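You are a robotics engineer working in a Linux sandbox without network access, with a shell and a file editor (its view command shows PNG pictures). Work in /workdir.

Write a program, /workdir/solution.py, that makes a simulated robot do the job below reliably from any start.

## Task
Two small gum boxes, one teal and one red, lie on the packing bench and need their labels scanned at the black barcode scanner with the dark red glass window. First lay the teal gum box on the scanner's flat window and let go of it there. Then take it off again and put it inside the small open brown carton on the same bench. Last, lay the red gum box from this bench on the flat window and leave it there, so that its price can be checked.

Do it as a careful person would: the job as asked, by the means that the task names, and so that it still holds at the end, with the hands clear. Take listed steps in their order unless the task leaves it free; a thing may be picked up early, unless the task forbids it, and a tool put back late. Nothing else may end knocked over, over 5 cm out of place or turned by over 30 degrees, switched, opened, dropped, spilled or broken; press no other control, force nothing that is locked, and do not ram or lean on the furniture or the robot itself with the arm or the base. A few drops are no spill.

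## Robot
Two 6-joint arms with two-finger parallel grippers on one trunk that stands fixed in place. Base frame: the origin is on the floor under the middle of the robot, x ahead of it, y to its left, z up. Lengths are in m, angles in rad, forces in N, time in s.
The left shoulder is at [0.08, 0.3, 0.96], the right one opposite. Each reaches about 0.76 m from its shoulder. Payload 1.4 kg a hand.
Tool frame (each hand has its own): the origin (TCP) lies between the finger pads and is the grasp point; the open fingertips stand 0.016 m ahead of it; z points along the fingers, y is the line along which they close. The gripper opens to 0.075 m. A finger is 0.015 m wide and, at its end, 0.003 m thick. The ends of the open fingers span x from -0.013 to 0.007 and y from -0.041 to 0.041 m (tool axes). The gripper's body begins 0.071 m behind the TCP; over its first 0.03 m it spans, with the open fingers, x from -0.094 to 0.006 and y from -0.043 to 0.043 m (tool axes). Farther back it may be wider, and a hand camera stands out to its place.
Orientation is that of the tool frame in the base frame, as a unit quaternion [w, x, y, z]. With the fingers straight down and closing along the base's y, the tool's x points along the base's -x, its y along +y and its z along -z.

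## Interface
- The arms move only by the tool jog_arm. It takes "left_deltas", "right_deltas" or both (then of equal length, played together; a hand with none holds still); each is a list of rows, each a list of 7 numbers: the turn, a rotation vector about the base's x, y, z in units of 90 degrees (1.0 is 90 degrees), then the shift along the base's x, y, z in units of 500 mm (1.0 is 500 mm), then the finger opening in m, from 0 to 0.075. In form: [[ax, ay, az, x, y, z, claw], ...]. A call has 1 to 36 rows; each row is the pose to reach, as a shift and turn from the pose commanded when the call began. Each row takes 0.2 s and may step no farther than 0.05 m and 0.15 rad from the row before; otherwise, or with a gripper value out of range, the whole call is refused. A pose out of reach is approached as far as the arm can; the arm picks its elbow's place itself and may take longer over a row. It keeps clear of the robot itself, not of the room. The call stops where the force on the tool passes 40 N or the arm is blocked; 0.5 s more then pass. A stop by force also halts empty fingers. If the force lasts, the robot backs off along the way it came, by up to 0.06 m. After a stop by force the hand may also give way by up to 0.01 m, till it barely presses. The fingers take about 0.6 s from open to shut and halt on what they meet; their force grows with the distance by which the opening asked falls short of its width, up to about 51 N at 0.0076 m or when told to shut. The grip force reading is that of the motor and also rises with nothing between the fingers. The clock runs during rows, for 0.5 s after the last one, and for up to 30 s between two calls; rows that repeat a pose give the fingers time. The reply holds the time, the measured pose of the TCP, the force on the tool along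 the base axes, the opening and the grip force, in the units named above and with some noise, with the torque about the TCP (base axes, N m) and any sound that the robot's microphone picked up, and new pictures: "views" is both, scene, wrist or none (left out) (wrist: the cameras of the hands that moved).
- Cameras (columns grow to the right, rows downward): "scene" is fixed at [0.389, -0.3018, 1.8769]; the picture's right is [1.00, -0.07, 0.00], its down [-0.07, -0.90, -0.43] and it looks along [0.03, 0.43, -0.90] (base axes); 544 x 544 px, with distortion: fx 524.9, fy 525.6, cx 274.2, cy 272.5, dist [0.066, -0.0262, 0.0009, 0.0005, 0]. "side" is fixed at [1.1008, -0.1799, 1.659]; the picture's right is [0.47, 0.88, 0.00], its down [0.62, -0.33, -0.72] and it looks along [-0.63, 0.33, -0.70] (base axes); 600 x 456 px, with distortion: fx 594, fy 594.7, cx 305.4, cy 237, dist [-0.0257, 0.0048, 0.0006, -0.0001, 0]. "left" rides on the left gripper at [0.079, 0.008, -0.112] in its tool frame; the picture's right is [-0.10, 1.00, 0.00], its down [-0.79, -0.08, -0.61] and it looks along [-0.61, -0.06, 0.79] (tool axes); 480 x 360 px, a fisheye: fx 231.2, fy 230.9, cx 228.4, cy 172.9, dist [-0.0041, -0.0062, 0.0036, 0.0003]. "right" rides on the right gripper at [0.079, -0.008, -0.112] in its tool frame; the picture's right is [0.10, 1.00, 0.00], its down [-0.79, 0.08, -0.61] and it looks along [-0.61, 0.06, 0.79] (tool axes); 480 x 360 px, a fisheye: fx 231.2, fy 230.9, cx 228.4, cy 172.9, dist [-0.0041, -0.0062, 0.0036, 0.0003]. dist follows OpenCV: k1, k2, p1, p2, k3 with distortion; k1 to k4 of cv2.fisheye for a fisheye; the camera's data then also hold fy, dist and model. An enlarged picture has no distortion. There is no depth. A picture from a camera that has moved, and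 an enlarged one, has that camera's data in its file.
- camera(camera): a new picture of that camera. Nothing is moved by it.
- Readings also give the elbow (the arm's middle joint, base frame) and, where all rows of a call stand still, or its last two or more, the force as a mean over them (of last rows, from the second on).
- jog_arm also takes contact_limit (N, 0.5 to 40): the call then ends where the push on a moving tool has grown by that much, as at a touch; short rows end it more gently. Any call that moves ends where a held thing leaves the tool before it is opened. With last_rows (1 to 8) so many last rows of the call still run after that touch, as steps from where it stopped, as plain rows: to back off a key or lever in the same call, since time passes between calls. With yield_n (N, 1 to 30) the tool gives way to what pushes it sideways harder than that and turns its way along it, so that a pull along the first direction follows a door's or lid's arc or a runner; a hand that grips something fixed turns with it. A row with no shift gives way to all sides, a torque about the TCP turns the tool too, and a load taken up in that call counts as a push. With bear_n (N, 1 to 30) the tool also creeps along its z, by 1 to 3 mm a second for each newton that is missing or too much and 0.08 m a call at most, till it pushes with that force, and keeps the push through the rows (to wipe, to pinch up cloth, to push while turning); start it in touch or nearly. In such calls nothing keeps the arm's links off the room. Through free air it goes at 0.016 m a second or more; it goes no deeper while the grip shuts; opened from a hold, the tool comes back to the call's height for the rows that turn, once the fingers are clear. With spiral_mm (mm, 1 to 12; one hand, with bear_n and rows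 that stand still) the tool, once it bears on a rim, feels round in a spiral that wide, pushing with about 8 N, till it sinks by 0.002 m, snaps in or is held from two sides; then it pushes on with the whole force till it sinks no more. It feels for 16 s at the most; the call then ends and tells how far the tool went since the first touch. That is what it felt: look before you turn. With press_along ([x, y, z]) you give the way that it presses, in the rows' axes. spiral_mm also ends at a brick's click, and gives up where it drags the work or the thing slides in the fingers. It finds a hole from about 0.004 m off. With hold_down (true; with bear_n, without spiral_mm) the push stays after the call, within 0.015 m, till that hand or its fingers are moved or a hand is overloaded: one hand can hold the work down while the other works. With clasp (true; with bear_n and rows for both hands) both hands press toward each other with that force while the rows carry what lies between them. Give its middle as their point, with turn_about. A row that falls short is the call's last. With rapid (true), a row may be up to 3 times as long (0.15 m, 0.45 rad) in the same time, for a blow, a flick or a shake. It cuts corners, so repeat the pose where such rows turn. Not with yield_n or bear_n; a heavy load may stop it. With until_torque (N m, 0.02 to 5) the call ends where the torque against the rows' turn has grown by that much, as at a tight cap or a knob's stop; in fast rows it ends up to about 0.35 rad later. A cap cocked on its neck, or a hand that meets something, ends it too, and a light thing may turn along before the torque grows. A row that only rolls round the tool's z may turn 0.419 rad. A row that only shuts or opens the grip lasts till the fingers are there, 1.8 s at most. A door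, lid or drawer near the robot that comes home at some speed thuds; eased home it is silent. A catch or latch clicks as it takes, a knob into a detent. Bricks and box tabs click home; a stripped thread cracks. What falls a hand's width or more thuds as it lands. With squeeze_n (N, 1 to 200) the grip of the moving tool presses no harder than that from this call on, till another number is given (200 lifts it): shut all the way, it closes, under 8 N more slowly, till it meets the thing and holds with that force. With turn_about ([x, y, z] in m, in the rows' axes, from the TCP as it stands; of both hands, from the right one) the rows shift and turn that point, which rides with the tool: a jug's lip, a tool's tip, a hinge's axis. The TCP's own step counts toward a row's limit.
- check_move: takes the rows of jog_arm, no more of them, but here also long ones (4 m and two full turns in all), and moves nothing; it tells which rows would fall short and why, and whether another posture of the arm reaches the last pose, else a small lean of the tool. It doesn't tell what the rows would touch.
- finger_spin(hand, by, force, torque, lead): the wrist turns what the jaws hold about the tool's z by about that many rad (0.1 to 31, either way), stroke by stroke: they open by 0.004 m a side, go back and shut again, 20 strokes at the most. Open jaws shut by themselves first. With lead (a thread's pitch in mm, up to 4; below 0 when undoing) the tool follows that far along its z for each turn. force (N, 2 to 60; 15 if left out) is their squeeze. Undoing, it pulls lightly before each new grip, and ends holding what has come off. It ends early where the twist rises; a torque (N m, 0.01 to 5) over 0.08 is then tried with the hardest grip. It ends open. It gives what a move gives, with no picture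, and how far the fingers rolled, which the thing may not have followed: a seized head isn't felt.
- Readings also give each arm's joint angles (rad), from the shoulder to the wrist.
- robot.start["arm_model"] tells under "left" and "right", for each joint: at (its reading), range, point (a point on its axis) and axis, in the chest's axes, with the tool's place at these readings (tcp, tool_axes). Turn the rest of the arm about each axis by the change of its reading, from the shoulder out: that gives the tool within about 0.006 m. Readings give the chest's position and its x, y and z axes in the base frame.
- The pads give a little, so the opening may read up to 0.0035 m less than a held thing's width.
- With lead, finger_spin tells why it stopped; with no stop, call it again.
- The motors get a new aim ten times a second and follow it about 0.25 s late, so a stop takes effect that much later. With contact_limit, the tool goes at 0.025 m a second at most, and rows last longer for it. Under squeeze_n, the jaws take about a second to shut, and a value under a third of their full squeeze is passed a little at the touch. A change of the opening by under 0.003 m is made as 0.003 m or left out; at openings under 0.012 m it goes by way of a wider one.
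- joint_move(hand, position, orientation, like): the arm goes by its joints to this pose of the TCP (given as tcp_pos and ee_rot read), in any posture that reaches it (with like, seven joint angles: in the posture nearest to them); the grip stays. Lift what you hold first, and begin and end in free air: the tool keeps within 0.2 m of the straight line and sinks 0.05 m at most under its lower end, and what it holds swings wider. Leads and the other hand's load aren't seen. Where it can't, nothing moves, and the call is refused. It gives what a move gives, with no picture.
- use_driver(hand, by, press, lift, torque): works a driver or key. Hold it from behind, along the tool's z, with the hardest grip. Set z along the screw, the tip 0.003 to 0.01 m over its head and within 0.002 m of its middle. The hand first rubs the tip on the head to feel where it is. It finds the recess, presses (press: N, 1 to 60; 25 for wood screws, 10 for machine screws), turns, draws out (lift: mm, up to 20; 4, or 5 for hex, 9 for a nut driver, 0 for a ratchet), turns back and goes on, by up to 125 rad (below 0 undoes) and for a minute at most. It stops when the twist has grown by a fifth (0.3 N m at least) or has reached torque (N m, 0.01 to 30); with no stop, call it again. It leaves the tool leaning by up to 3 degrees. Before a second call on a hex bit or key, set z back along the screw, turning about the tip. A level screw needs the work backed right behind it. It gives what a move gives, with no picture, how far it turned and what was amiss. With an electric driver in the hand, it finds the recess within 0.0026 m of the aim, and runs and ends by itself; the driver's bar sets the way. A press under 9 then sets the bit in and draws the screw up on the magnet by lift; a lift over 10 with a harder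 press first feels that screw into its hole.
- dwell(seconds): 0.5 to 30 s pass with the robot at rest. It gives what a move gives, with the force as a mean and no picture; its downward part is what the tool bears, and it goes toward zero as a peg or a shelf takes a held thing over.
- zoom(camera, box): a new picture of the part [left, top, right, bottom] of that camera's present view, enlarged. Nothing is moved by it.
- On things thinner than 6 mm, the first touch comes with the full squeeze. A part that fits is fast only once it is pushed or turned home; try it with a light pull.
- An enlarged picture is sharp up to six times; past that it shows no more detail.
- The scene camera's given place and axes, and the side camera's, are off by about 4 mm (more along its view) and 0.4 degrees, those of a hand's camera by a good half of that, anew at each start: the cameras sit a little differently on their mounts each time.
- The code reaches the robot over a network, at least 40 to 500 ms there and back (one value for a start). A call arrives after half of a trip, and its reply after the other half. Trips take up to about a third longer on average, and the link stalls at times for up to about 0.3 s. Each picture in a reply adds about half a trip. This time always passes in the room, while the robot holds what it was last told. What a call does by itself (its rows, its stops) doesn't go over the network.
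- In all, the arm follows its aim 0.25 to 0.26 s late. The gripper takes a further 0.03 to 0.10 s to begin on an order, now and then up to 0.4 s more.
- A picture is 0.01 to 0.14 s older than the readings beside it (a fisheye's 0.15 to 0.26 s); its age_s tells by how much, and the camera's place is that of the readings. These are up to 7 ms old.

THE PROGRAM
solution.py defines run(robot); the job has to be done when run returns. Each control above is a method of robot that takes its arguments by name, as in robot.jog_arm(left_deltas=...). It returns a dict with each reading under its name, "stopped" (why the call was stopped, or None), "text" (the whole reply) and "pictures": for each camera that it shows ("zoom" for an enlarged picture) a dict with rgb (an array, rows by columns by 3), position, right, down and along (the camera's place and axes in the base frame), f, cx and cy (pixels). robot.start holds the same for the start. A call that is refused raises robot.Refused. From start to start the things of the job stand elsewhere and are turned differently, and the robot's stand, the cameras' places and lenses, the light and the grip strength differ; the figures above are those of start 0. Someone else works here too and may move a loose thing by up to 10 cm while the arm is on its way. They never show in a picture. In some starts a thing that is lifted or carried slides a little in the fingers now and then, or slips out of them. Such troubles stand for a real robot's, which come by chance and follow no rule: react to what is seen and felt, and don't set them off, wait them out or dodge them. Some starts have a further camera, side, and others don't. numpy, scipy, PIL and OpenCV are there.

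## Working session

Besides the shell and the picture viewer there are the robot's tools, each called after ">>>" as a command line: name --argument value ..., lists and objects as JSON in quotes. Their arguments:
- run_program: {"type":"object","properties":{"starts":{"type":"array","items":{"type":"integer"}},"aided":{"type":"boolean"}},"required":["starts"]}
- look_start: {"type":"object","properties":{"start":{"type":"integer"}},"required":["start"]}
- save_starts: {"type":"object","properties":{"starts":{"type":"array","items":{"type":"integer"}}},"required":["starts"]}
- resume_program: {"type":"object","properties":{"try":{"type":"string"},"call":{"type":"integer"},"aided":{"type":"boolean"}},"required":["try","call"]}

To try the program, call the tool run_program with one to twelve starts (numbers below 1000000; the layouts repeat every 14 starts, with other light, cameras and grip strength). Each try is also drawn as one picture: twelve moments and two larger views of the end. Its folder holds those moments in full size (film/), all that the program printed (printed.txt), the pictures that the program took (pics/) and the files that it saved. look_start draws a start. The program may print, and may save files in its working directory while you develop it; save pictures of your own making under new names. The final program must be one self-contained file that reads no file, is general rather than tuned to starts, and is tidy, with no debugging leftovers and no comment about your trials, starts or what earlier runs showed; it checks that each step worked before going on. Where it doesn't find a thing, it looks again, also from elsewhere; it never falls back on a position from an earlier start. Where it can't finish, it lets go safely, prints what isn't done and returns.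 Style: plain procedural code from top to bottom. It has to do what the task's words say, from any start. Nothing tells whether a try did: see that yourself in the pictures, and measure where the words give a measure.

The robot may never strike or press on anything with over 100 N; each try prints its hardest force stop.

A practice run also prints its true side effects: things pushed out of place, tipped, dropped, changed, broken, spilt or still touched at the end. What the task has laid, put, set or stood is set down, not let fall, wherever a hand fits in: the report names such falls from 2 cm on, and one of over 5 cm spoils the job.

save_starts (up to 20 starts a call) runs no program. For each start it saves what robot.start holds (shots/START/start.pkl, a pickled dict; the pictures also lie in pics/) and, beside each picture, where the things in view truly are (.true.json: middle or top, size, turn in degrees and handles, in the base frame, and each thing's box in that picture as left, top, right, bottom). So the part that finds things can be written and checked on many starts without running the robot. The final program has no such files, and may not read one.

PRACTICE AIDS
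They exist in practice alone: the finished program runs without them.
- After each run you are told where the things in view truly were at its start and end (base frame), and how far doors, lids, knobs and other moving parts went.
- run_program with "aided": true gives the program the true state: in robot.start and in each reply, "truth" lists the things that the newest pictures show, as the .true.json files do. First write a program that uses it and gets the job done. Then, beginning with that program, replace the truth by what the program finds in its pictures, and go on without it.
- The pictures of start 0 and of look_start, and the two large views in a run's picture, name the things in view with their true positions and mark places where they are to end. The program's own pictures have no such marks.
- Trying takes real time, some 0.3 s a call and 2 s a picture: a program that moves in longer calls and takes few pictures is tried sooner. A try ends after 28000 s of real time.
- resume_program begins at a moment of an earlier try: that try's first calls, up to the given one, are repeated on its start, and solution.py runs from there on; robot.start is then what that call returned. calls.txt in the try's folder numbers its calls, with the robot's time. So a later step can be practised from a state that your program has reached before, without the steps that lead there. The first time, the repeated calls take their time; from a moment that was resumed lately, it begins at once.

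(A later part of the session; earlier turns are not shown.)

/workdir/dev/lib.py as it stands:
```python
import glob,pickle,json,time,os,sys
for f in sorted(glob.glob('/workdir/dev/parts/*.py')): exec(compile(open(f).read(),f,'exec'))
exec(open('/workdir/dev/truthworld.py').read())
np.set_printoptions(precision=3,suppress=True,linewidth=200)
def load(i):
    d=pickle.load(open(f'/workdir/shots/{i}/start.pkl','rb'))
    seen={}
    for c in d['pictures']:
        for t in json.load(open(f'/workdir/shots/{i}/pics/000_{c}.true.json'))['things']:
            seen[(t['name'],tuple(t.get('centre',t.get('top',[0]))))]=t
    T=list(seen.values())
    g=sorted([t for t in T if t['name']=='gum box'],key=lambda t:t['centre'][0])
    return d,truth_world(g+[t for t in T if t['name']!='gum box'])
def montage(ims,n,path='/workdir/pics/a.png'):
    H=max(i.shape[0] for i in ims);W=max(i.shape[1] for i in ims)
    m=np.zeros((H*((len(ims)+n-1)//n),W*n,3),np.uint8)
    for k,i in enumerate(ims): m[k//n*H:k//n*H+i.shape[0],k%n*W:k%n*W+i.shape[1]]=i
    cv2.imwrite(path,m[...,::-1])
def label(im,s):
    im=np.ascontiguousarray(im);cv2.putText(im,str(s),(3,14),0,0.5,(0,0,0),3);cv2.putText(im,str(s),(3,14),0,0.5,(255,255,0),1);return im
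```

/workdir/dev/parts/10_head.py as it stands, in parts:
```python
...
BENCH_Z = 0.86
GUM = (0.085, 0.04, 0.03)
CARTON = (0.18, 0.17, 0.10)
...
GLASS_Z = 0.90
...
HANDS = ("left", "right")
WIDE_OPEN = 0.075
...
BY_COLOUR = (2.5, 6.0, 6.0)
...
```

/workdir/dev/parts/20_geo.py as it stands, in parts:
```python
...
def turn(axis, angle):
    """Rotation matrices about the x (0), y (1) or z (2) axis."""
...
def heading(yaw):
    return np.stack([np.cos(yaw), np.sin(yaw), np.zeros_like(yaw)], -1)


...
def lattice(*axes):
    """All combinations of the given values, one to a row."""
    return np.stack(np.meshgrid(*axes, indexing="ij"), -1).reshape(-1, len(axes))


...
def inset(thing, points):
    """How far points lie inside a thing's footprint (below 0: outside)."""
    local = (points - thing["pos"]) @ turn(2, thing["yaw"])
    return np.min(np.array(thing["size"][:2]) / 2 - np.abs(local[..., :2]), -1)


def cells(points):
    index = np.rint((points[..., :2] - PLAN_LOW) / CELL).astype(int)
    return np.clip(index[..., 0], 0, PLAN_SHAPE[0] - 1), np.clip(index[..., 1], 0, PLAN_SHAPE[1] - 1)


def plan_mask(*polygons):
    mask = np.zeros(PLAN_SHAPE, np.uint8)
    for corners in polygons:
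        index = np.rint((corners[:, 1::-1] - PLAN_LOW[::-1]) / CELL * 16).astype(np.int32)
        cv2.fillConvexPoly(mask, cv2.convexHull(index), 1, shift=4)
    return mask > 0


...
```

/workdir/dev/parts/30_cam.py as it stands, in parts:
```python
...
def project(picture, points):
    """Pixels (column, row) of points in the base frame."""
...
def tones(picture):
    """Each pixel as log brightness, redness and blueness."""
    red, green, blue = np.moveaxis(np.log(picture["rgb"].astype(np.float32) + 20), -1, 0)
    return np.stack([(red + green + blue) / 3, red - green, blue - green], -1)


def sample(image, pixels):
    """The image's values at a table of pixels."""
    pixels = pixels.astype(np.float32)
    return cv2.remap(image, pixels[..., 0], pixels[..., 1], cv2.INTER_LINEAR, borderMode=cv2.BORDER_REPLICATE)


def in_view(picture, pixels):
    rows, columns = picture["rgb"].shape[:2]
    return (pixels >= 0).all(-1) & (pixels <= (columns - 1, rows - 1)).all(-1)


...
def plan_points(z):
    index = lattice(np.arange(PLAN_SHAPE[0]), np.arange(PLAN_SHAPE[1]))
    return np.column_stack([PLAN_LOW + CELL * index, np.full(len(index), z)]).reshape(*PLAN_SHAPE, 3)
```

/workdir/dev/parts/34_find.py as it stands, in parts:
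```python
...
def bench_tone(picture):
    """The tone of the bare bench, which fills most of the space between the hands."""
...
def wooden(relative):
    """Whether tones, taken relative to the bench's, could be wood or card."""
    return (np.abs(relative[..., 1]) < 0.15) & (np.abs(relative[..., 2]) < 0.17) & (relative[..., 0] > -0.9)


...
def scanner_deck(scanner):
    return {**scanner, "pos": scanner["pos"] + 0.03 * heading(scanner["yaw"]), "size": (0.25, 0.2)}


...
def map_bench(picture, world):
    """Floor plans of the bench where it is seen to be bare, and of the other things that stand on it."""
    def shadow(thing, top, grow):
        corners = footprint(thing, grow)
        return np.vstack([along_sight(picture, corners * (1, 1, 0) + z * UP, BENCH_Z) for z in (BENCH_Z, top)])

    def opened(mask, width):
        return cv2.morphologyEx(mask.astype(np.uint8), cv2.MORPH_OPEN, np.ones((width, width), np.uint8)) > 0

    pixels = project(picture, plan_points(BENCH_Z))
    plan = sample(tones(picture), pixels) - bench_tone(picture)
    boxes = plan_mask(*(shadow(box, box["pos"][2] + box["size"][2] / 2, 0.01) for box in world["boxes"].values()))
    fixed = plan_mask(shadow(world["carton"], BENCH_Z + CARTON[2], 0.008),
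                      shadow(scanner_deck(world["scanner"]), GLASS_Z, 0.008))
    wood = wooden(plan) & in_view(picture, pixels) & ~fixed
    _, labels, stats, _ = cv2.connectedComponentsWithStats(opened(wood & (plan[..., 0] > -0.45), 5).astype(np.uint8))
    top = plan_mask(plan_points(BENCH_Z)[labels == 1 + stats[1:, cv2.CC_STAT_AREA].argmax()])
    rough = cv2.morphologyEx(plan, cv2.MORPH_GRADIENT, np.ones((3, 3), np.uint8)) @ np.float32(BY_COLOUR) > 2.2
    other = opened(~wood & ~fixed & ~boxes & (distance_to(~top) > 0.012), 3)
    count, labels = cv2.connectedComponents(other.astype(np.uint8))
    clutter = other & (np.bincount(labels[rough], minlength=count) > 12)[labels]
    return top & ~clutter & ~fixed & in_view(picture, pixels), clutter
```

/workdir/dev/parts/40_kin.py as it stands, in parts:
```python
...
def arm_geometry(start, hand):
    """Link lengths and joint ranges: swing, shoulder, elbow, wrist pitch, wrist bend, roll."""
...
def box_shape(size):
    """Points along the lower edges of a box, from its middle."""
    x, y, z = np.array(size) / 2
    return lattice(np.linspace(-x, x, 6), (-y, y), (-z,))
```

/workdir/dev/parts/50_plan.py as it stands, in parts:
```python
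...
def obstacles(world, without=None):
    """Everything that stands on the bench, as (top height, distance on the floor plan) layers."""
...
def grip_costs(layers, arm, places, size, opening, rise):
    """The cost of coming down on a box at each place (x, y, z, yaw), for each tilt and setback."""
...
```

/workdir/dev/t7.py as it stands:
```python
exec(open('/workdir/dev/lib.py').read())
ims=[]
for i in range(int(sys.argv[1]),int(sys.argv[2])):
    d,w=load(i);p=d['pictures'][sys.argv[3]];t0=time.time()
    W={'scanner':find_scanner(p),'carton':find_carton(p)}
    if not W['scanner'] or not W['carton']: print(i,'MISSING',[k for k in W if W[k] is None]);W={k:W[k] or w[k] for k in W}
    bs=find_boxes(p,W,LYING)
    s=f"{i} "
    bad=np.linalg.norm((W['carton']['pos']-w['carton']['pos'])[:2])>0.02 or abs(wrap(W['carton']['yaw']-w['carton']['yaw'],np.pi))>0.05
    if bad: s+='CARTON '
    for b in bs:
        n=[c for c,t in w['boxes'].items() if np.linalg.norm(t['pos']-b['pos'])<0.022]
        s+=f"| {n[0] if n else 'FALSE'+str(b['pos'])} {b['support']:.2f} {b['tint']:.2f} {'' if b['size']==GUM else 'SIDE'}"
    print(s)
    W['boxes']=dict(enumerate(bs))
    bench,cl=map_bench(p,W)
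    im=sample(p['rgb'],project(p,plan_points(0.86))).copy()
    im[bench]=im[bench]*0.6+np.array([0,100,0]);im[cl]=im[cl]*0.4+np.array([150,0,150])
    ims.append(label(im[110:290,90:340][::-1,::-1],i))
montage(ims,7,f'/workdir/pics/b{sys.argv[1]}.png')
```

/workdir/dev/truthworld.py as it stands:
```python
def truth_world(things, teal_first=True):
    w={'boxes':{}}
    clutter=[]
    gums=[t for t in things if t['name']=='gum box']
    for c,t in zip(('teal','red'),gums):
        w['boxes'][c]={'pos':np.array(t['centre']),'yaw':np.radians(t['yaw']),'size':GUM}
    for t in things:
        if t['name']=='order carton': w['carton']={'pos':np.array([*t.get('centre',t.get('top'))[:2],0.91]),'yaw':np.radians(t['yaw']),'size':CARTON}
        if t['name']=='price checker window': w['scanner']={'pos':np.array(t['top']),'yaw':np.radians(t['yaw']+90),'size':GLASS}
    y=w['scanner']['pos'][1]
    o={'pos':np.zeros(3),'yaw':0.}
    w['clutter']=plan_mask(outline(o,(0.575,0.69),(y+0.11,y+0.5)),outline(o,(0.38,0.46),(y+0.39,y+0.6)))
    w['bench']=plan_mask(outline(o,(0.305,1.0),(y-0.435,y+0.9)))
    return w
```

View /workdir/pics/a.png

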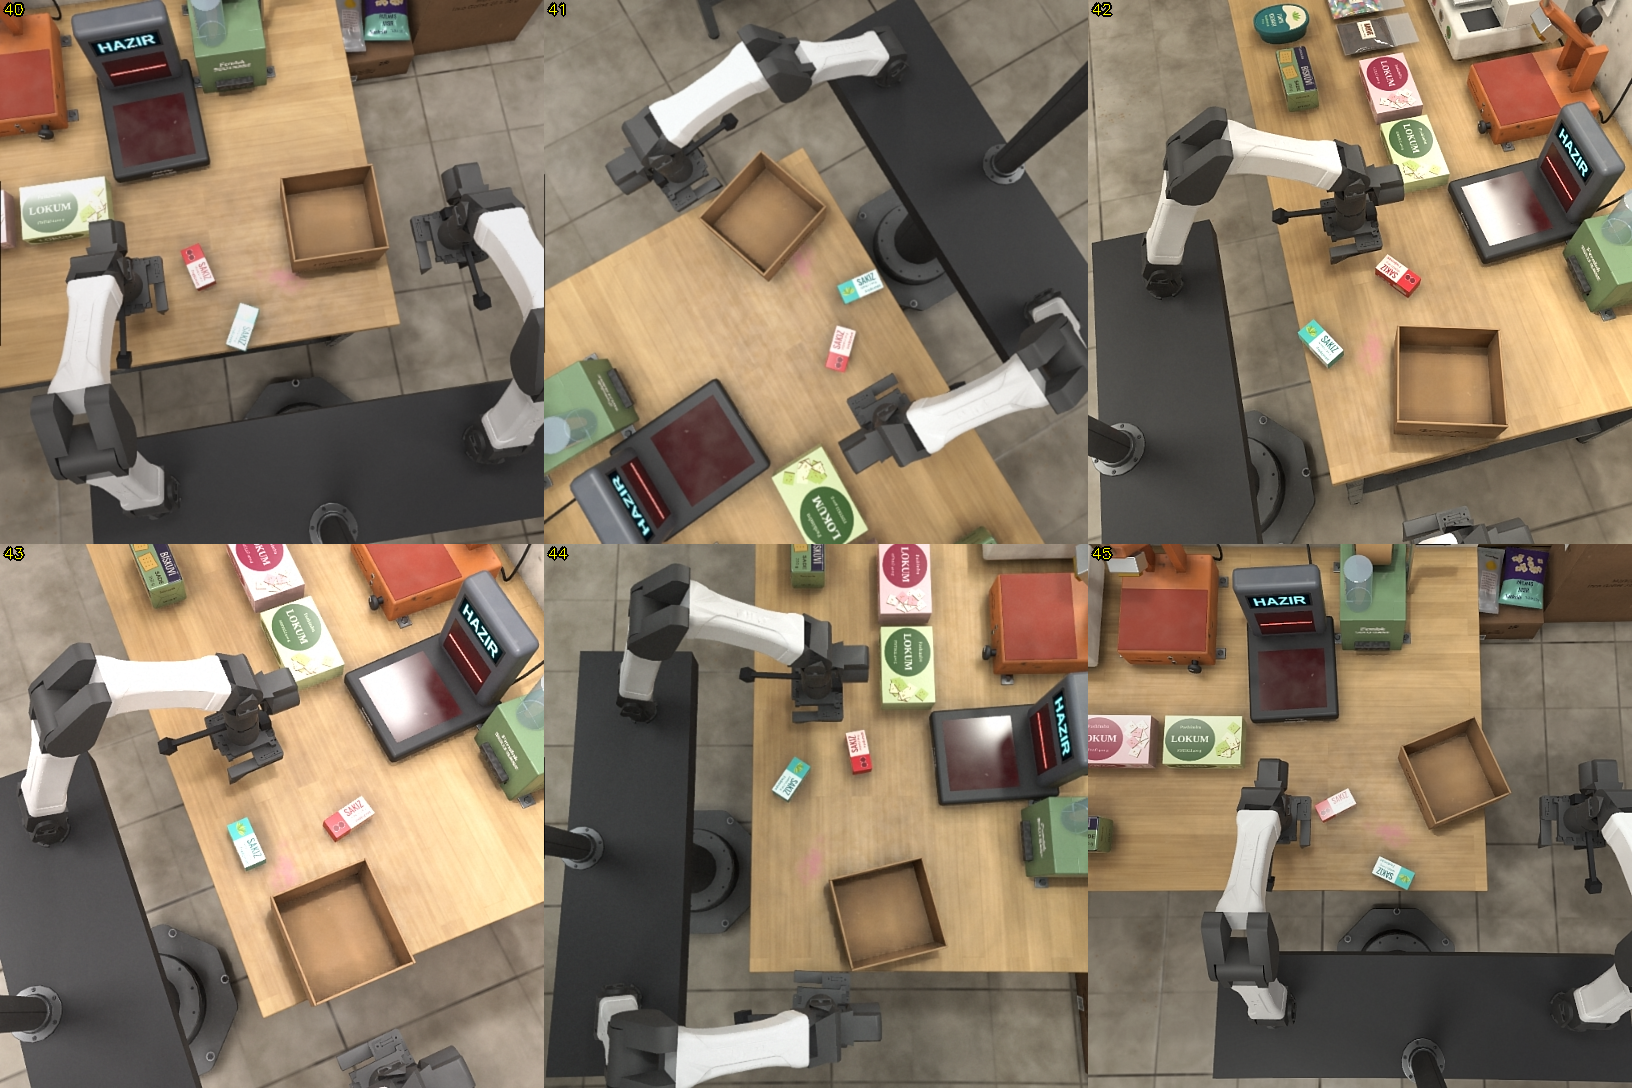

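```bash
cd /workdir; cat > dev/t9.py <<'E'
exec(open('/workdir/dev/lib.py').read())
for i in range(0,80,2):
    d,w=load(i);p=d['pictures']['scene'];y=w['scanner']['pos'][1]
    wood=bench_tone(p);T=cv2.GaussianBlur(tones(p),(0,0),1.5)
    def st(xs,ys):
        px=project(p,lattice(xs,ys,(0.86,)));v=sample(T,px[None])[0][in_view(p,px)]-wood
        v=v[v[:,0]>-0.6]
        return np.percentile(v,[5,50,95],axis=0).T.ravel().round(2) if len(v)>5 else None
    print(i,wood.round(2),'bench',st(np.linspace(.32,.66,40),np.linspace(y-.42,y+.05,40)),'floor',st(np.linspace(.2,.29,20),np.linspace(-.25,.25,40)))
E
python3 dev/t9.py
```

```text
0 [ 5.06  0.18 -0.27] bench [-0.47 -0.05  0.09 -0.05  0.    0.08 -0.05 -0.    0.17] floor [-0.57 -0.28 -0.1  -0.17 -0.1  -0.09  0.14  0.16  0.25]
2 [ 5.17  0.16 -0.24] bench [-0.41 -0.02  0.07 -0.02  0.    0.07 -0.05 -0.    0.12] floor [-0.57 -0.48 -0.2  -0.11 -0.1  -0.09  0.14  0.14  0.16]
4 [ 5.23  0.25 -0.3 ] bench [-0.37 -0.02  0.06 -0.05  0.01  0.07 -0.04 -0.01  0.15] floor [-0.58 -0.51 -0.2  -0.11 -0.1  -0.1   0.14  0.15  0.15]
6 [ 5.04  0.09 -0.25] bench [-0.47 -0.03  0.08 -0.03  0.01  0.06 -0.04 -0.01  0.12] floor [-0.48 -0.09  0.04 -0.16 -0.11 -0.1   0.14  0.17  0.24]
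8 [ 5.12  0.16 -0.23] bench [-0.46 -0.03  0.11 -0.02  0.    0.07 -0.05 -0.01  0.12] floor [-0.53 -0.24 -0.03 -0.16 -0.11 -0.09  0.13  0.16  0.24]
10 [ 5.22  0.14 -0.18] bench [-0.43 -0.04  0.08 -0.02  0.    0.06 -0.05 -0.01  0.12] floor [-0.55 -0.26 -0.12 -0.16 -0.1  -0.02  0.02  0.13  0.23]
12 [ 5.18  0.22 -0.28] bench [-0.4  -0.04  0.09 -0.02  0.    0.07 -0.05 -0.    0.14] floor [-0.55 -0.38 -0.31 -0.11 -0.1  -0.09  0.14  0.14  0.16]
14 [ 5.18  0.15 -0.25] bench [-0.48 -0.05  0.09 -0.06  0.    0.06 -0.05 -0.01  0.18] floor [-0.55 -0.3  -0.11 -0.16 -0.1  -0.09  0.13  0.14  0.23]
16 [ 5.38  0.16 -0.24] bench [-0.4  -0.02  0.07 -0.05  0.    0.06 -0.05 -0.01  0.11] floor [-0.53 -0.43 -0.31 -0.11 -0.1  -0.09  0.13  0.14  0.16]
18 [ 5.28  0.21 -0.28] bench [-0.42 -0.02  0.06 -0.04  0.01  0.09 -0.05 -0.01  0.15] floor [-0.55 -0.36 -0.14 -0.1  -0.09 -0.08  0.13  0.14  0.15]
20 [ 5.1   0.21 -0.34] bench [-0.46 -0.03  0.07 -0.02  0.    0.06 -0.04 -0.    0.11] floor [-0.55 -0.29 -0.19 -0.16 -0.1  -0.09  0.14  0.15  0.25]
22 [ 5.4   0.16 -0.29] bench [-0.44 -0.02  0.07 -0.09  0.02  0.09 -0.04 -0.01  0.1 ] floor [-0.56 -0.3  -0.1  -0.13 -0.07 -0.06  0.14  0.16  0.25]
24 [ 5.26  0.12 -0.23] bench [-0.43 -0.04  0.08 -0.04  0.01  0.07 -0.05 -0.01  0.11] floor [-0.57 -0.32 -0.17 -0.16 -0.1  -0.09  0.13  0.14  0.23]
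26 [ 5.23  0.23 -0.33] bench [-0.43 -0.04  0.08 -0.03  0.    0.07 -0.05 -0.01  0.12] floor [-0.57 -0.38 -0.17 -0.16 -0.1  -0.1   0.14  0.15  0.24]
28 [ 5.07  0.22 -0.26] bench [-0.45 -0.04  0.08 -0.05  0.    0.06 -0.04 -0.01  0.19] floor [-0.56 -0.34 -0.1  -0.16 -0.1  -0.09  0.14  0.15  0.24]
30 [ 5.18  0.16 -0.2 ] bench [-0.41 -0.04  0.09 -0.02  0.    0.06 -0.04 -0.01  0.12] floor [-0.59 -0.25 -0.17 -0.16 -0.11 -0.09  0.14  0.16  0.24]
32 [ 5.31  0.15 -0.22] bench [-0.41 -0.02  0.07 -0.04  0.    0.08 -0.05 -0.    0.14] floor [-0.56 -0.33 -0.11 -0.11 -0.1  -0.09  0.12  0.13  0.15]
34 [ 5.11  0.19 -0.26] bench [-0.45 -0.04  0.09 -0.03  0.    0.05 -0.03 -0.    0.13] floor [-0.58 -0.26 -0.12 -0.17 -0.12 -0.1   0.16  0.17  0.26]
36 [ 5.21  0.17 -0.28] bench [-0.45 -0.04  0.09 -0.02  0.    0.06 -0.04 -0.01  0.1 ] floor [-0.58 -0.43 -0.2  -0.16 -0.1  -0.09  0.15  0.16  0.25]
38 [ 5.25  0.15 -0.18] bench [-0.44 -0.04  0.09 -0.03  0.    0.06 -0.05 -0.01  0.1 ] floor [-0.53 -0.34 -0.17 -0.12 -0.1  -0.09  0.12  0.13  0.16]
40 [ 5.18  0.17 -0.24] bench [-0.45 -0.04  0.09 -0.08  0.    0.06 -0.05 -0.    0.2 ] floor [-0.56 -0.44 -0.25 -0.11 -0.1  -0.1   0.13  0.14  0.15]
42 [ 5.21  0.18 -0.29] bench [-0.49 -0.06  0.09 -0.02  0.    0.07 -0.05 -0.01  0.16] floor [-0.5  -0.36 -0.26 -0.12 -0.11 -0.07  0.09  0.15  0.17]
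44 [ 5.14  0.15 -0.26] bench [-0.43 -0.05  0.08 -0.02  0.    0.06 -0.04 -0.01  0.12] floor [-0.56 -0.33 -0.21 -0.15 -0.11 -0.1   0.15  0.16  0.23]
46 [ 5.25  0.16 -0.24] bench [-0.43 -0.03  0.05 -0.04  0.01  0.08 -0.06 -0.01  0.12] floor [-0.57 -0.37 -0.21 -0.09 -0.08 -0.07  0.12  0.13  0.15]
48 [ 5.23  0.16 -0.21] bench [-0.47 -0.03  0.07 -0.02  0.    0.05 -0.04 -0.    0.08] floor [-0.56 -0.28 -0.14 -0.17 -0.11 -0.09  0.13  0.15  0.24]
50 [ 5.11  0.16 -0.23] bench [-0.44 -0.01  0.1  -0.01  0.    0.07 -0.03 -0.    0.14] floor [-0.57 -0.23 -0.09 -0.16 -0.1  -0.07  0.11  0.16  0.24]
52 [ 5.07  0.15 -0.23] bench [-0.49 -0.04  0.08 -0.04  0.01  0.1  -0.05 -0.    0.16] floor [-0.44 -0.09  0.   -0.16 -0.1  -0.09  0.14  0.15  0.25]
54 [ 5.22  0.14 -0.25] bench [-0.47 -0.04  0.08 -0.02  0.    0.06 -0.05 -0.01  0.1 ] floor [-0.58 -0.29 -0.15 -0.17 -0.11 -0.1   0.15  0.16  0.25]
56 [ 5.25  0.2  -0.29] bench [-0.51 -0.06  0.09 -0.1   0.    0.07 -0.06 -0.01  0.19] floor [-0.54 -0.42 -0.2  -0.11 -0.1  -0.09  0.13  0.14  0.16]
58 [ 5.2   0.21 -0.28] bench [-0.37 -0.04  0.1  -0.03  0.01  0.07 -0.05 -0.01  0.1 ] floor [-0.58 -0.35 -0.25 -0.17 -0.12 -0.11  0.15  0.17  0.25]
60 [ 5.03  0.2  -0.28] bench [-0.42 -0.03  0.07 -0.03  0.    0.06 -0.03 -0.    0.15] floor [-0.55 -0.37 -0.25 -0.11 -0.1  -0.1   0.15  0.16  0.17]
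62 [ 5.24  0.19 -0.3 ] bench [-0.46 -0.03  0.07 -0.02  0.    0.05 -0.04 -0.    0.1 ] floor [-0.54 -0.23 -0.07 -0.16 -0.11 -0.08  0.14  0.16  0.25]
64 [ 4.97  0.2  -0.32] bench [-0.45 -0.02  0.09 -0.02  0.    0.07 -0.04 -0.01  0.13] floor [-0.57 -0.38 -0.21 -0.15 -0.1  -0.09  0.14  0.16  0.23]
66 [ 5.24  0.01 -0.17] bench [-0.41 -0.03  0.08 -0.02  0.    0.06 -0.05 -0.    0.13] floor [-0.58 -0.46 -0.27 -0.14 -0.1  -0.09  0.13  0.15  0.21]
68 [ 5.18  0.22 -0.3 ] bench [-0.44 -0.03  0.09 -0.03  0.    0.06 -0.05 -0.    0.15] floor [-0.57 -0.47 -0.39 -0.12 -0.11 -0.1   0.14  0.15  0.16]
70 [ 5.4   0.17 -0.25] bench [-0.48 -0.06  0.06 -0.11  0.01  0.07 -0.07 -0.01  0.2 ] floor [-0.54 -0.37 -0.27 -0.09 -0.08 -0.07  0.11  0.12  0.13]
72 [ 5.13  0.19 -0.25] bench [-0.39 -0.02  0.09 -0.02  0.    0.06 -0.04 -0.    0.13] floor [-0.59 -0.53 -0.36 -0.11 -0.1  -0.07  0.11  0.17  0.18]
74 [ 5.23  0.17 -0.28] bench [-0.36 -0.02  0.06 -0.03  0.01  0.08 -0.05 -0.01  0.15] floor [-0.58 -0.45 -0.24 -0.11 -0.1  -0.09  0.13  0.14  0.15]
76 [ 5.19  0.18 -0.28] bench [-0.47 -0.04  0.08 -0.02  0.01  0.06 -0.05 -0.01  0.1 ] floor [-0.57 -0.26 -0.13 -0.17 -0.11 -0.02  0.02  0.16  0.24]
78 [ 5.42  0.15 -0.29] bench [-0.45 -0.03  0.07 -0.1   0.03  0.12 -0.06 -0.01  0.11] floor [-0.56 -0.39 -0.22 -0.1  -0.04 -0.03  0.12  0.13  0.23]
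```

```bash
cd /workdir; python3 - <<'E'
s=open('dev/parts/34_find.py').read()
a=s.index("    pixels = project(picture, plan_points(BENCH_Z))")
s=s[:a]+'''    points = plan_points(BENCH_Z)
    pixels = project(picture, points)
    plan, seen = sample(tones(picture), pixels) - bench_tone(picture), in_view(picture, pixels)
    boxes = plan_mask(*(shadow(box, box["pos"][2] + box["size"][2] / 2, 0.01) for box in world["boxes"].values()))
    fixed = plan_mask(shadow(world["carton"], BENCH_Z + CARTON[2], 0.008),
                      shadow(scanner_deck(world["scanner"]), GLASS_Z, 0.008))
    wood = wooden(plan) & seen & ~fixed
    plain = opened(wood & (plan[..., 0] > -0.45) & (plan[..., 2] - plan[..., 1] < 0.1), 5)
    _, labels, stats, _ = cv2.connectedComponentsWithStats(plain.astype(np.uint8))
    top = points[labels == 1 + stats[1:, cv2.CC_STAT_AREA].argmax()]
    within = (points[..., :2] > top[:, :2].min(0) + 0.015).all(-1)
    other = opened(within & ~wood & ~fixed & ~boxes, 3)
    count, labels = cv2.connectedComponents(other.astype(np.uint8))
    rough = cv2.morphologyEx(plan, cv2.MORPH_GRADIENT, np.ones((3, 3), np.uint8)) @ np.float32(BY_COLOUR) > 2.2
    clutter = other & ((np.bincount(labels[rough], minlength=count) > 12)[labels] | ~seen)
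    return plan_mask(top) & ~clutter & ~fixed, clutter
'''
open('dev/parts/34_find.py','w').write(s)
E
(python3 dev/t7.py 40 68 scene > /tmp/a.txt &  python3 dev/t7.py 0 28 scene > /tmp/b.txt; wait); cat /tmp/b.txt /tmp/a.txt | head -60
```

```text
0 | teal 0.90 -0.48 | red 0.89 0.92 
1 | teal 0.91 -0.24 | red 0.87 0.41 
2 | red 0.89 0.84 | teal 0.88 -0.42 
3 | teal 0.91 -0.49 | red 0.81 0.31 
4 | red 0.86 0.53 | teal 0.83 0.02 
5 | teal 0.93 -0.44 | red 0.84 0.72 
6 | teal 0.89 -0.50 
7 | red 0.82 1.02 | teal 0.80 -0.55 
8 | teal 0.91 -0.54 | red 0.88 0.98 
9 | teal 0.88 -0.51 | red 0.77 0.24 
10 | teal 0.92 -0.51 | red 0.83 0.50 
11 | red 0.85 0.93 | teal 0.84 -0.17 
12 | red 0.93 0.89 | teal 0.89 -0.17 
13 | red 0.92 0.89 | teal 0.84 -0.32 
14 | teal 0.91 -0.46 | red 0.86 0.55 
15 | teal 0.88 -0.46 | red 0.80 0.14 
16 | teal 0.87 -0.54 | red 0.87 0.87 
17 | teal 0.91 -0.47 | red 0.85 0.47 
18 | red 0.86 0.51 | teal 0.82 0.03 
19 | teal 0.90 -0.59 | red 0.84 0.94 
20 | teal 0.93 -0.56 
21 | teal 0.84 -0.56 | red 0.83 0.57 
22 | red 0.93 1.26 | teal 0.80 -0.51 
23 | teal 0.83 -0.29 | red 0.77 0.34 
24 | teal 0.91 -0.41 | red 0.78 0.24 
25 | teal 0.92 -0.30 | red 0.90 0.72 
26 | teal 0.93 -0.40 | red 0.90 0.76 
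27 | red 0.85 0.49 | teal 0.84 -0.01 
40 | red 0.88 0.64 | teal 0.86 -0.03 
41 CARTON | teal 0.92 -0.51 | red 0.84 0.50 
42 | red 0.92 1.04 | teal 0.89 -0.61 
43 | teal 0.88 -0.47 | red 0.84 0.45 
44 | red 0.91 0.91 | teal 0.90 -0.51 
45 | teal 0.92 -0.43 | red 0.85 0.30 
46 | teal 0.88 -0.28 | red 0.79 0.05 
47 | teal 0.92 -0.55 | red 0.86 1.05 
48 | teal 0.94 -0.51 | red 0.71 0.57 SIDE
49 | teal 0.85 -0.57 | red 0.84 0.86 
50 | teal 0.93 -0.44 | red 0.90 0.63 
51 | red 0.90 0.66 | teal 0.79 -0.00 
52 | red 0.90 0.68 | teal 0.86 -0.63 
53 | red 0.91 0.71 | teal 0.91 -0.24 
54 | teal 0.90 -0.58 | red 0.89 1.12 
55 | red 0.94 0.88 | teal 0.88 -0.01 
56 | red 0.92 0.93 | teal 0.86 -0.49 
57 | teal 0.88 -0.52 | red 0.77 0.14 
58 | red 0.92 0.97 | teal 0.89 -0.53 
59 | teal 0.89 -0.35 | red 0.80 0.74 
60 | teal 0.89 -0.18 | red 0.82 0.35 
61 | teal 0.93 -0.47 | red 0.84 0.71 
62 | teal 0.94 -0.52 | red 0.73 0.19 SIDE
63 | red 0.89 0.84 | teal 0.85 -0.51 
64 | red 0.91 0.87 | teal 0.91 -0.41 
65 | red 0.85 0.70 | teal 0.81 -0.52 | FALSE[ 0.563 -0.297  0.875] 0.67 0.00 
66 | teal 0.92 -0.64 | red 0.81 0.86 
67 | red 0.77 0.67 | teal 0.69 -0.02 
```

View /workdir/pics/b40.png

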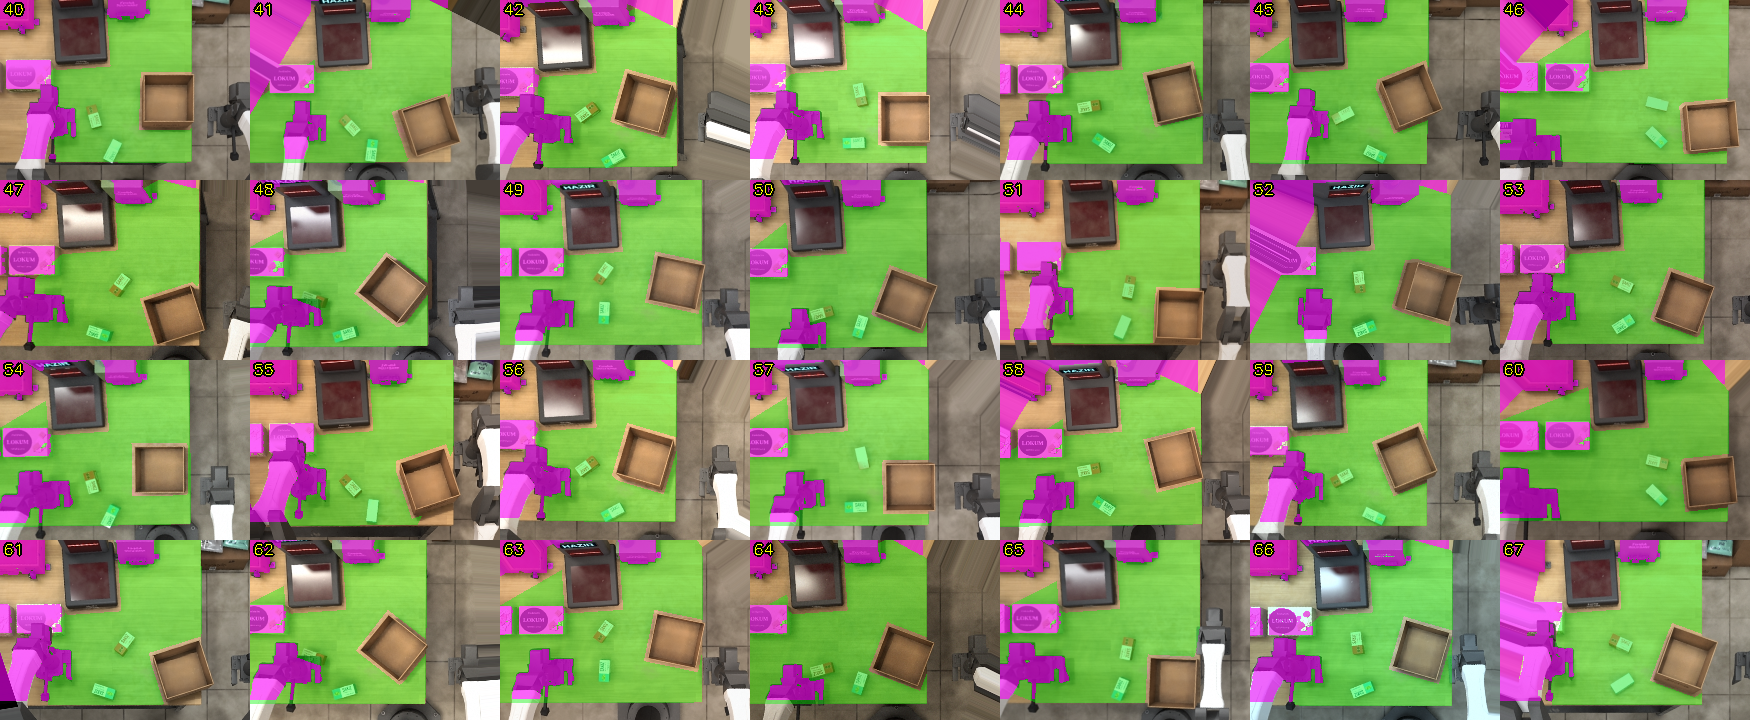

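```bash
cd /workdir; cat dev/t6.py
cat > dev/t10.py <<'E'
exec(open('/workdir/dev/lib.py').read())
L=pickle.load(open('runs/004_start3/log.pkl','rb'))
print([(i,r['tag']) for i,r in enumerate(L)])
print(L[1]['reply'].keys(), L[1]['cam'].keys())
ims=[label(r['cam']['rgb'].copy(),f"{i} {r['tag']}") for i,r in enumerate(L) if r['tag'] in('hover','lift','over','away')]
montage(ims,4)
E
python3 dev/t10.py; ls runs/004_start3; head -30 runs/004_start3/calls.txt
```

```text
exec(open('/workdir/dev/lib.py').read())
d,w=load(8);p=d['pictures']['scene'];wood=bench_tone(p);print(wood)
for g in find_rectangles(p,GLASS_Z,GLASS,BY_SHADE,3):
    f,pa=ring(p,g,0.01),ring(p,g,-0.015)
    print(g['pos'],np.percentile(f,[10,50,90],axis=0),np.percentile(pa,[10,50,90],axis=0))
def draw(pic,edges,pos,rot,col,k=1,im=None):
    im=cv2.resize(pic['rgb'],None,fx=k,fy=k,interpolation=cv2.INTER_CUBIC) if im is None else im
    for a,b in edges:
        uv=(project(pic,pos+np.linspace(a,b,10)@rot.T)+0.5)*k-0.5
        cv2.polylines(im,[np.rint(uv*16).astype(np.int32)],False,col,1,cv2.LINE_AA,4)
    return im
L=pickle.load(open('runs/004_start3/log.pkl','rb'))
ims=[]
for i,n,what in ((12,0,'box'),(23,1,'box'),(32,1,'box'),(25,1,'box'),(15,0,'carton'),(26,0,'glass')):
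    pic=L[i]['cam'];w=truth_world(L[i]['truth'])
    if what=='box': t=w['boxes'][('teal','red')[n]];e=visible_edges(GUM,seen_from(pic,t));W=BY_COLOUR
    elif what=='carton': t={**w['carton']};t['pos']=t['pos']+0.05*UP;e=carton_edges(seen_from(pic,t));W=BY_SHADE
    else: t=w['scanner'];e=rim_edges(GLASS,0);W=BY_SHADE
    t0=time.time()
    pos,rot,s=fit_edges(pic,e,t['pos'],turn(2,t['yaw']),[.01,.01,.007,.06,.06,.07],W)
    print(i,(pos-t['pos'])*1000,np.degrees(Rotation.from_matrix(rot@turn(2,t['yaw']).T).as_rotvec()),s,time.time()-t0)
    im=draw(pic,e,t['pos'],turn(2,t['yaw']),(255,255,0),2);draw(pic,e,pos,rot,(0,255,0),2,im);ims.append(im[:460,150:790])
montage(ims,3)
[(0, 'parked'), (1, 'hover'), (2, 'down'), (3, 'lift'), (4, 'over'), (5, 'put0.012'), (6, 'put0.006'), (7, 'put0.0'), (8, 'put-0.005'), (9, 'open'), (10, 'away'), (11, 'parked'), (12, 'hover'), (13, 'down'), (14, 'lift'), (15, 'over'), (16, 'put0.012'), (17, 'put0.006'), (18, 'put0.0'), (19, 'put-0.005'), (20, 'open'), (21, 'away'), (22, 'parked'), (23, 'hover'), (24, 'down'), (25, 'lift'), (26, 'over'), (27, 'put0.012'), (28, 'put0.006'), (29, 'put0.0'), (30, 'put-0.005'), (31, 'open'), (32, 'away'), (33, 'parked')]
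dict_keys(['stopped', 'text', 't', 'left_tcp_pos', 'left_ee_rot', 'left_ft_force', 'left_moment', 'left_grip_width', 'left_finger_force', 'left_joint angles', 'left_elbow', 'right_tcp_pos', 'right_ee_rot', 'right_ft_force', 'right_moment', 'right_grip_width', 'right_finger_force', 'right_joint angles', 'right_elbow', "left joints allow a turn about the tool's z of", 'chest position', 'chest axes', 'truth']) dict_keys(['position', 'right', 'down', 'along', 'f', 'cx', 'cy', 'fy', 'dist', 'model', 'age_s', 'rgb'])
calls.txt
film
film.png
log.pkl
pics
printed.txt
solution.py
1 1.8 s jog_arm
2 4.3 s jog_arm
3 6.2 s jog_arm
4 8.6 s jog_arm
5 8.8 s camera
6 9.1 s camera
7 18.9 s jog_arm
8 19.8 s jog_arm
9 19.9 s camera
10 20.2 s camera
11 22.1 s jog_arm
12 22.3 s camera
13 22.6 s camera
14 28.5 s jog_arm
15 30.4 s jog_arm
16 30.5 s camera
17 30.8 s camera
18 36.9 s jog_arm
19 37.1 s camera
20 37.4 s camera
21 39.1 s jog_arm
22 39.3 s camera
23 39.5 s camera
24 40.7 s jog_arm
25 40.8 s camera
26 41.1 s camera
27 42.2 s jog_arm
28 42.4 s camera
29 42.6 s camera
30 43.8 s jog_arm
```

View /workdir/pics/a.png

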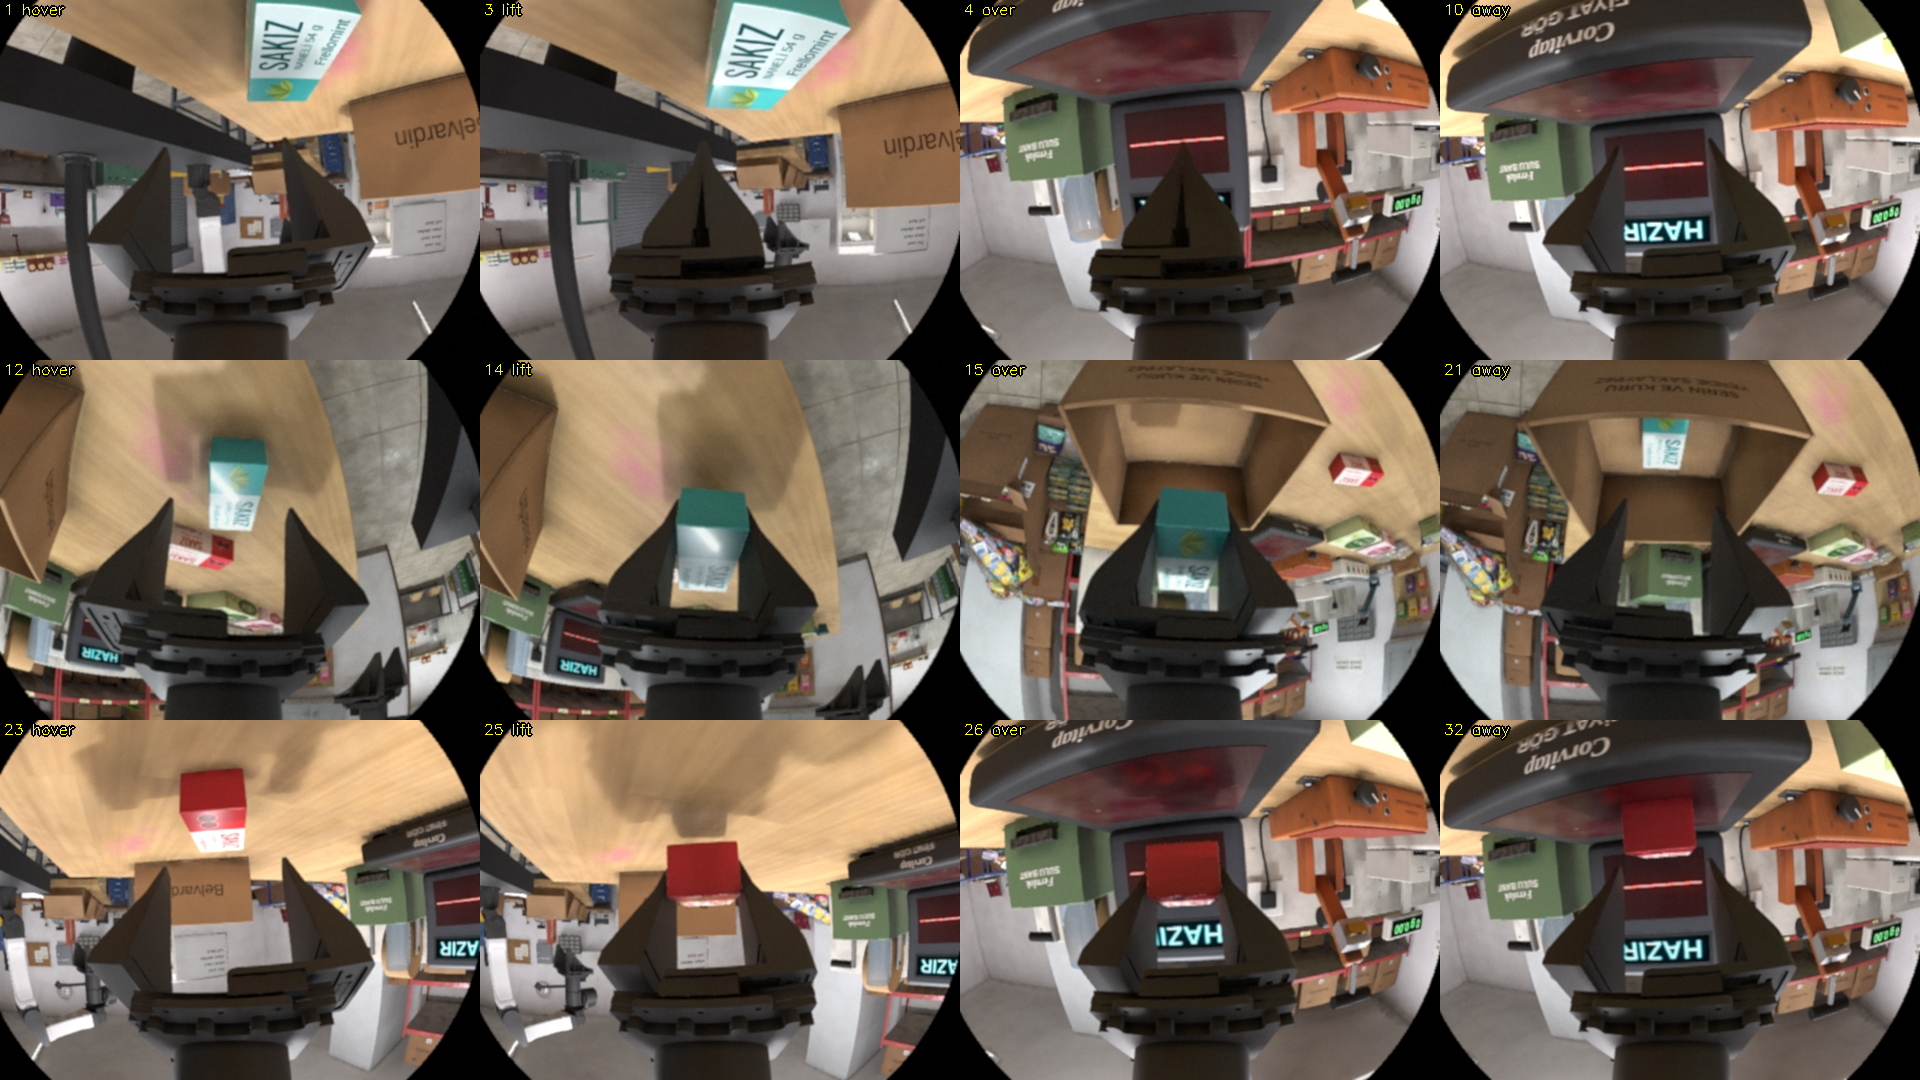

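```bash
cd /workdir; cat dev/t2.py; cat > dev/t11.py <<'E'
exec(open('/workdir/dev/lib.py').read())
# which pick variants make a randomly moved box graspable at all
rng=np.random.default_rng(int(sys.argv[1]))
LEAN=0.0
def tool_rotation(yaw,tilt): return turn(2,yaw)@turn(0,LEAN)@turn(1,np.pi-np.asarray(tilt))
res=[]
for lay in range(14):
    d,w0=load(lay);arms={h:arm_geometry(d,h) for h in HANDS}
    for c in ('teal','red'):
      for k in range(12):
        w={**w0,'boxes':dict(w0['boxes'])}
        if c=='red': del w['boxes']['teal']
        b=dict(w['boxes'][c])
        if k:
            a=rng.uniform(0,6.28);b['pos']=b['pos']+rng.uniform(.04,.1)*heading(a);b['yaw']+=rng.uniform(-.6,.6)
        w['boxes'][c]=b;layers=obstacles(w,c)
        i,j=cells(b['pos']+box_shape(GUM)@turn(2,-b['yaw']))
        if min(dd[i,j].min() for _,dd in layers)<0.01 or not w['bench'][i,j].all() or inset(w['carton'],b['pos'])>0: continue
        row={}
        for lean in (0,-8,8,-15,15):
            LEAN=np.radians(lean)
            for skew in (0,-8,8,-16,16):
                here=np.array([[*b['pos'],b['yaw']+h+np.radians(skew)] for h in (0,np.pi)])
                row[lean,skew]=min(grip_costs(layers,arms[h],here,GUM,WIDE_OPEN,0.06)[:,:,:(1 if skew else 3)].min() for h in HANDS)
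        f=lambda L,S:min(v for (l,s),v in row.items() if abs(l)<=L and abs(s)<=S)
        r=[f(0,0),f(0,8),f(0,16),f(8,0),f(15,0),f(8,8),f(15,16)];res.append(r)
        if r[0]>4: print(lay,c,k,b['pos'],round(np.degrees(b['yaw'])),np.round(r,1))
res=np.array(res);print(len(res),np.isinf(res).sum(0),(res>4).sum(0))
E
python3 dev/t11.py 0
```

```text
import glob,pickle,json,time
for f in ['10_head','20_geo','40_kin','50_plan']: exec(open(f'/workdir/dev/parts/{f}.py').read())
exec(open('/workdir/dev/truthworld.py').read())
np.set_printoptions(precision=3,suppress=True)
for i in range(14):
    d=pickle.load(open(f'shots/{i}/start.pkl','rb'))
    T=json.load(open(f'shots/{i}/pics/000_scene.true.json'))['things']
    w=truth_world(T)
    arms={h:arm_geometry(d,h) for h in HANDS}
    print(i)
    for c,g in (('teal','scanner'),('teal','carton'),('red','scanner')):
        for k in range(4):
            t=time.time();p=plan_transfer(w,arms,c,g)
            if p is None: print('  none');break
            print(f"  {c} {p['hand']:5s} {p['target']:7s} cost {p['cost']:.1f} s {p['setback']} pick {np.degrees(wrap(p['pick_yaw'])):.0f}/{np.degrees(p['pick_tilt']):.0f} put {p['put_middle']} {np.degrees(wrap(p['put_yaw'])):.0f}/{np.degrees(p['put_tilt']):.0f}  {time.time()-t:.1f}s")
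            w['boxes'][c].update(pos=p['put_middle'],yaw=p['put_yaw'])
            if p['target']==g:break
0 teal 4 [0.416 0.059 0.875] -95 [inf 6.9 6.9 6.2 2.9 6.2 2.9]
1 teal 9 [0.468 0.092 0.875] -121 [4.  4.  4.  1.5 1.5 1.5 1.2]
1 red 1 [0.599 0.048 0.875] -6 [inf 6.9 6.9 6.9 6.9 6.9 5. ]
1 red 9 [0.518 0.089 0.875] -6 [4.5 4.5 2.6 1.3 0.1 0.4 0.1]
1 red 10 [0.61  0.075 0.875] -14 [4.5 2.6 1.1 2.6 0.7 1.1 0.2]
2 red 2 [0.577 0.148 0.875] 89 [inf inf 0.8 0.4 0.2 0.2 0.1]
2 red 3 [0.584 0.194 0.875] 78 [inf inf 1.6 1.8 0.2 0.6 0.2]
2 red 6 [0.56  0.154 0.875] 75 [6.2 6.2 0.9 0.3 0.2 0.2 0.1]
4 teal 7 [ 0.461 -0.102  0.875] 71 [5.9 5.9 5.9 4.9 3.5 4.9 3.3]
4 red 0 [ 0.532 -0.068  0.875] 77 [6.9 6.4 0.5 2.  0.3 0.5 0.2]
4 red 1 [ 0.606 -0.101  0.875] 99 [inf inf 7.  inf 3.4 7.8 0.8]
4 red 2 [ 0.592 -0.113  0.875] 45 [6.  6.  6.  4.8 4.8 4.8 4.8]
9 teal 1 [ 0.361 -0.011  0.875] -9 [inf inf 7.8 5.9 2.4 4.2 1.5]
9 red 6 [ 0.539 -0.031  0.875] 195 [inf inf 1.4 inf 4.9 3.6 0.8]
9 red 7 [ 0.446 -0.02   0.875] 148 [5.5 5.5 5.5 2.3 1.3 2.3 1.3]
10 red 2 [0.55  0.058 0.875] 39 [inf 4.7 0.4 8.2 0.2 3.9 0.1]
11 red 0 [0.534 0.073 0.875] -114 [inf 5.2 0.4 0.5 0.2 0.2 0.1]
11 red 1 [0.567 0.024 0.875] -138 [inf inf 5.7 inf 1.7 inf 0.6]
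11 red 4 [0.542 0.022 0.875] -128 [inf inf inf inf 0.3 inf 0.3]
11 red 10 [0.591 0.051 0.875] -119 [inf 5.2 2.5 inf 5.5 5.2 1.5]
253 [12  7  1  5  0  2  0] [20 19 10 11  4  9  2]
```

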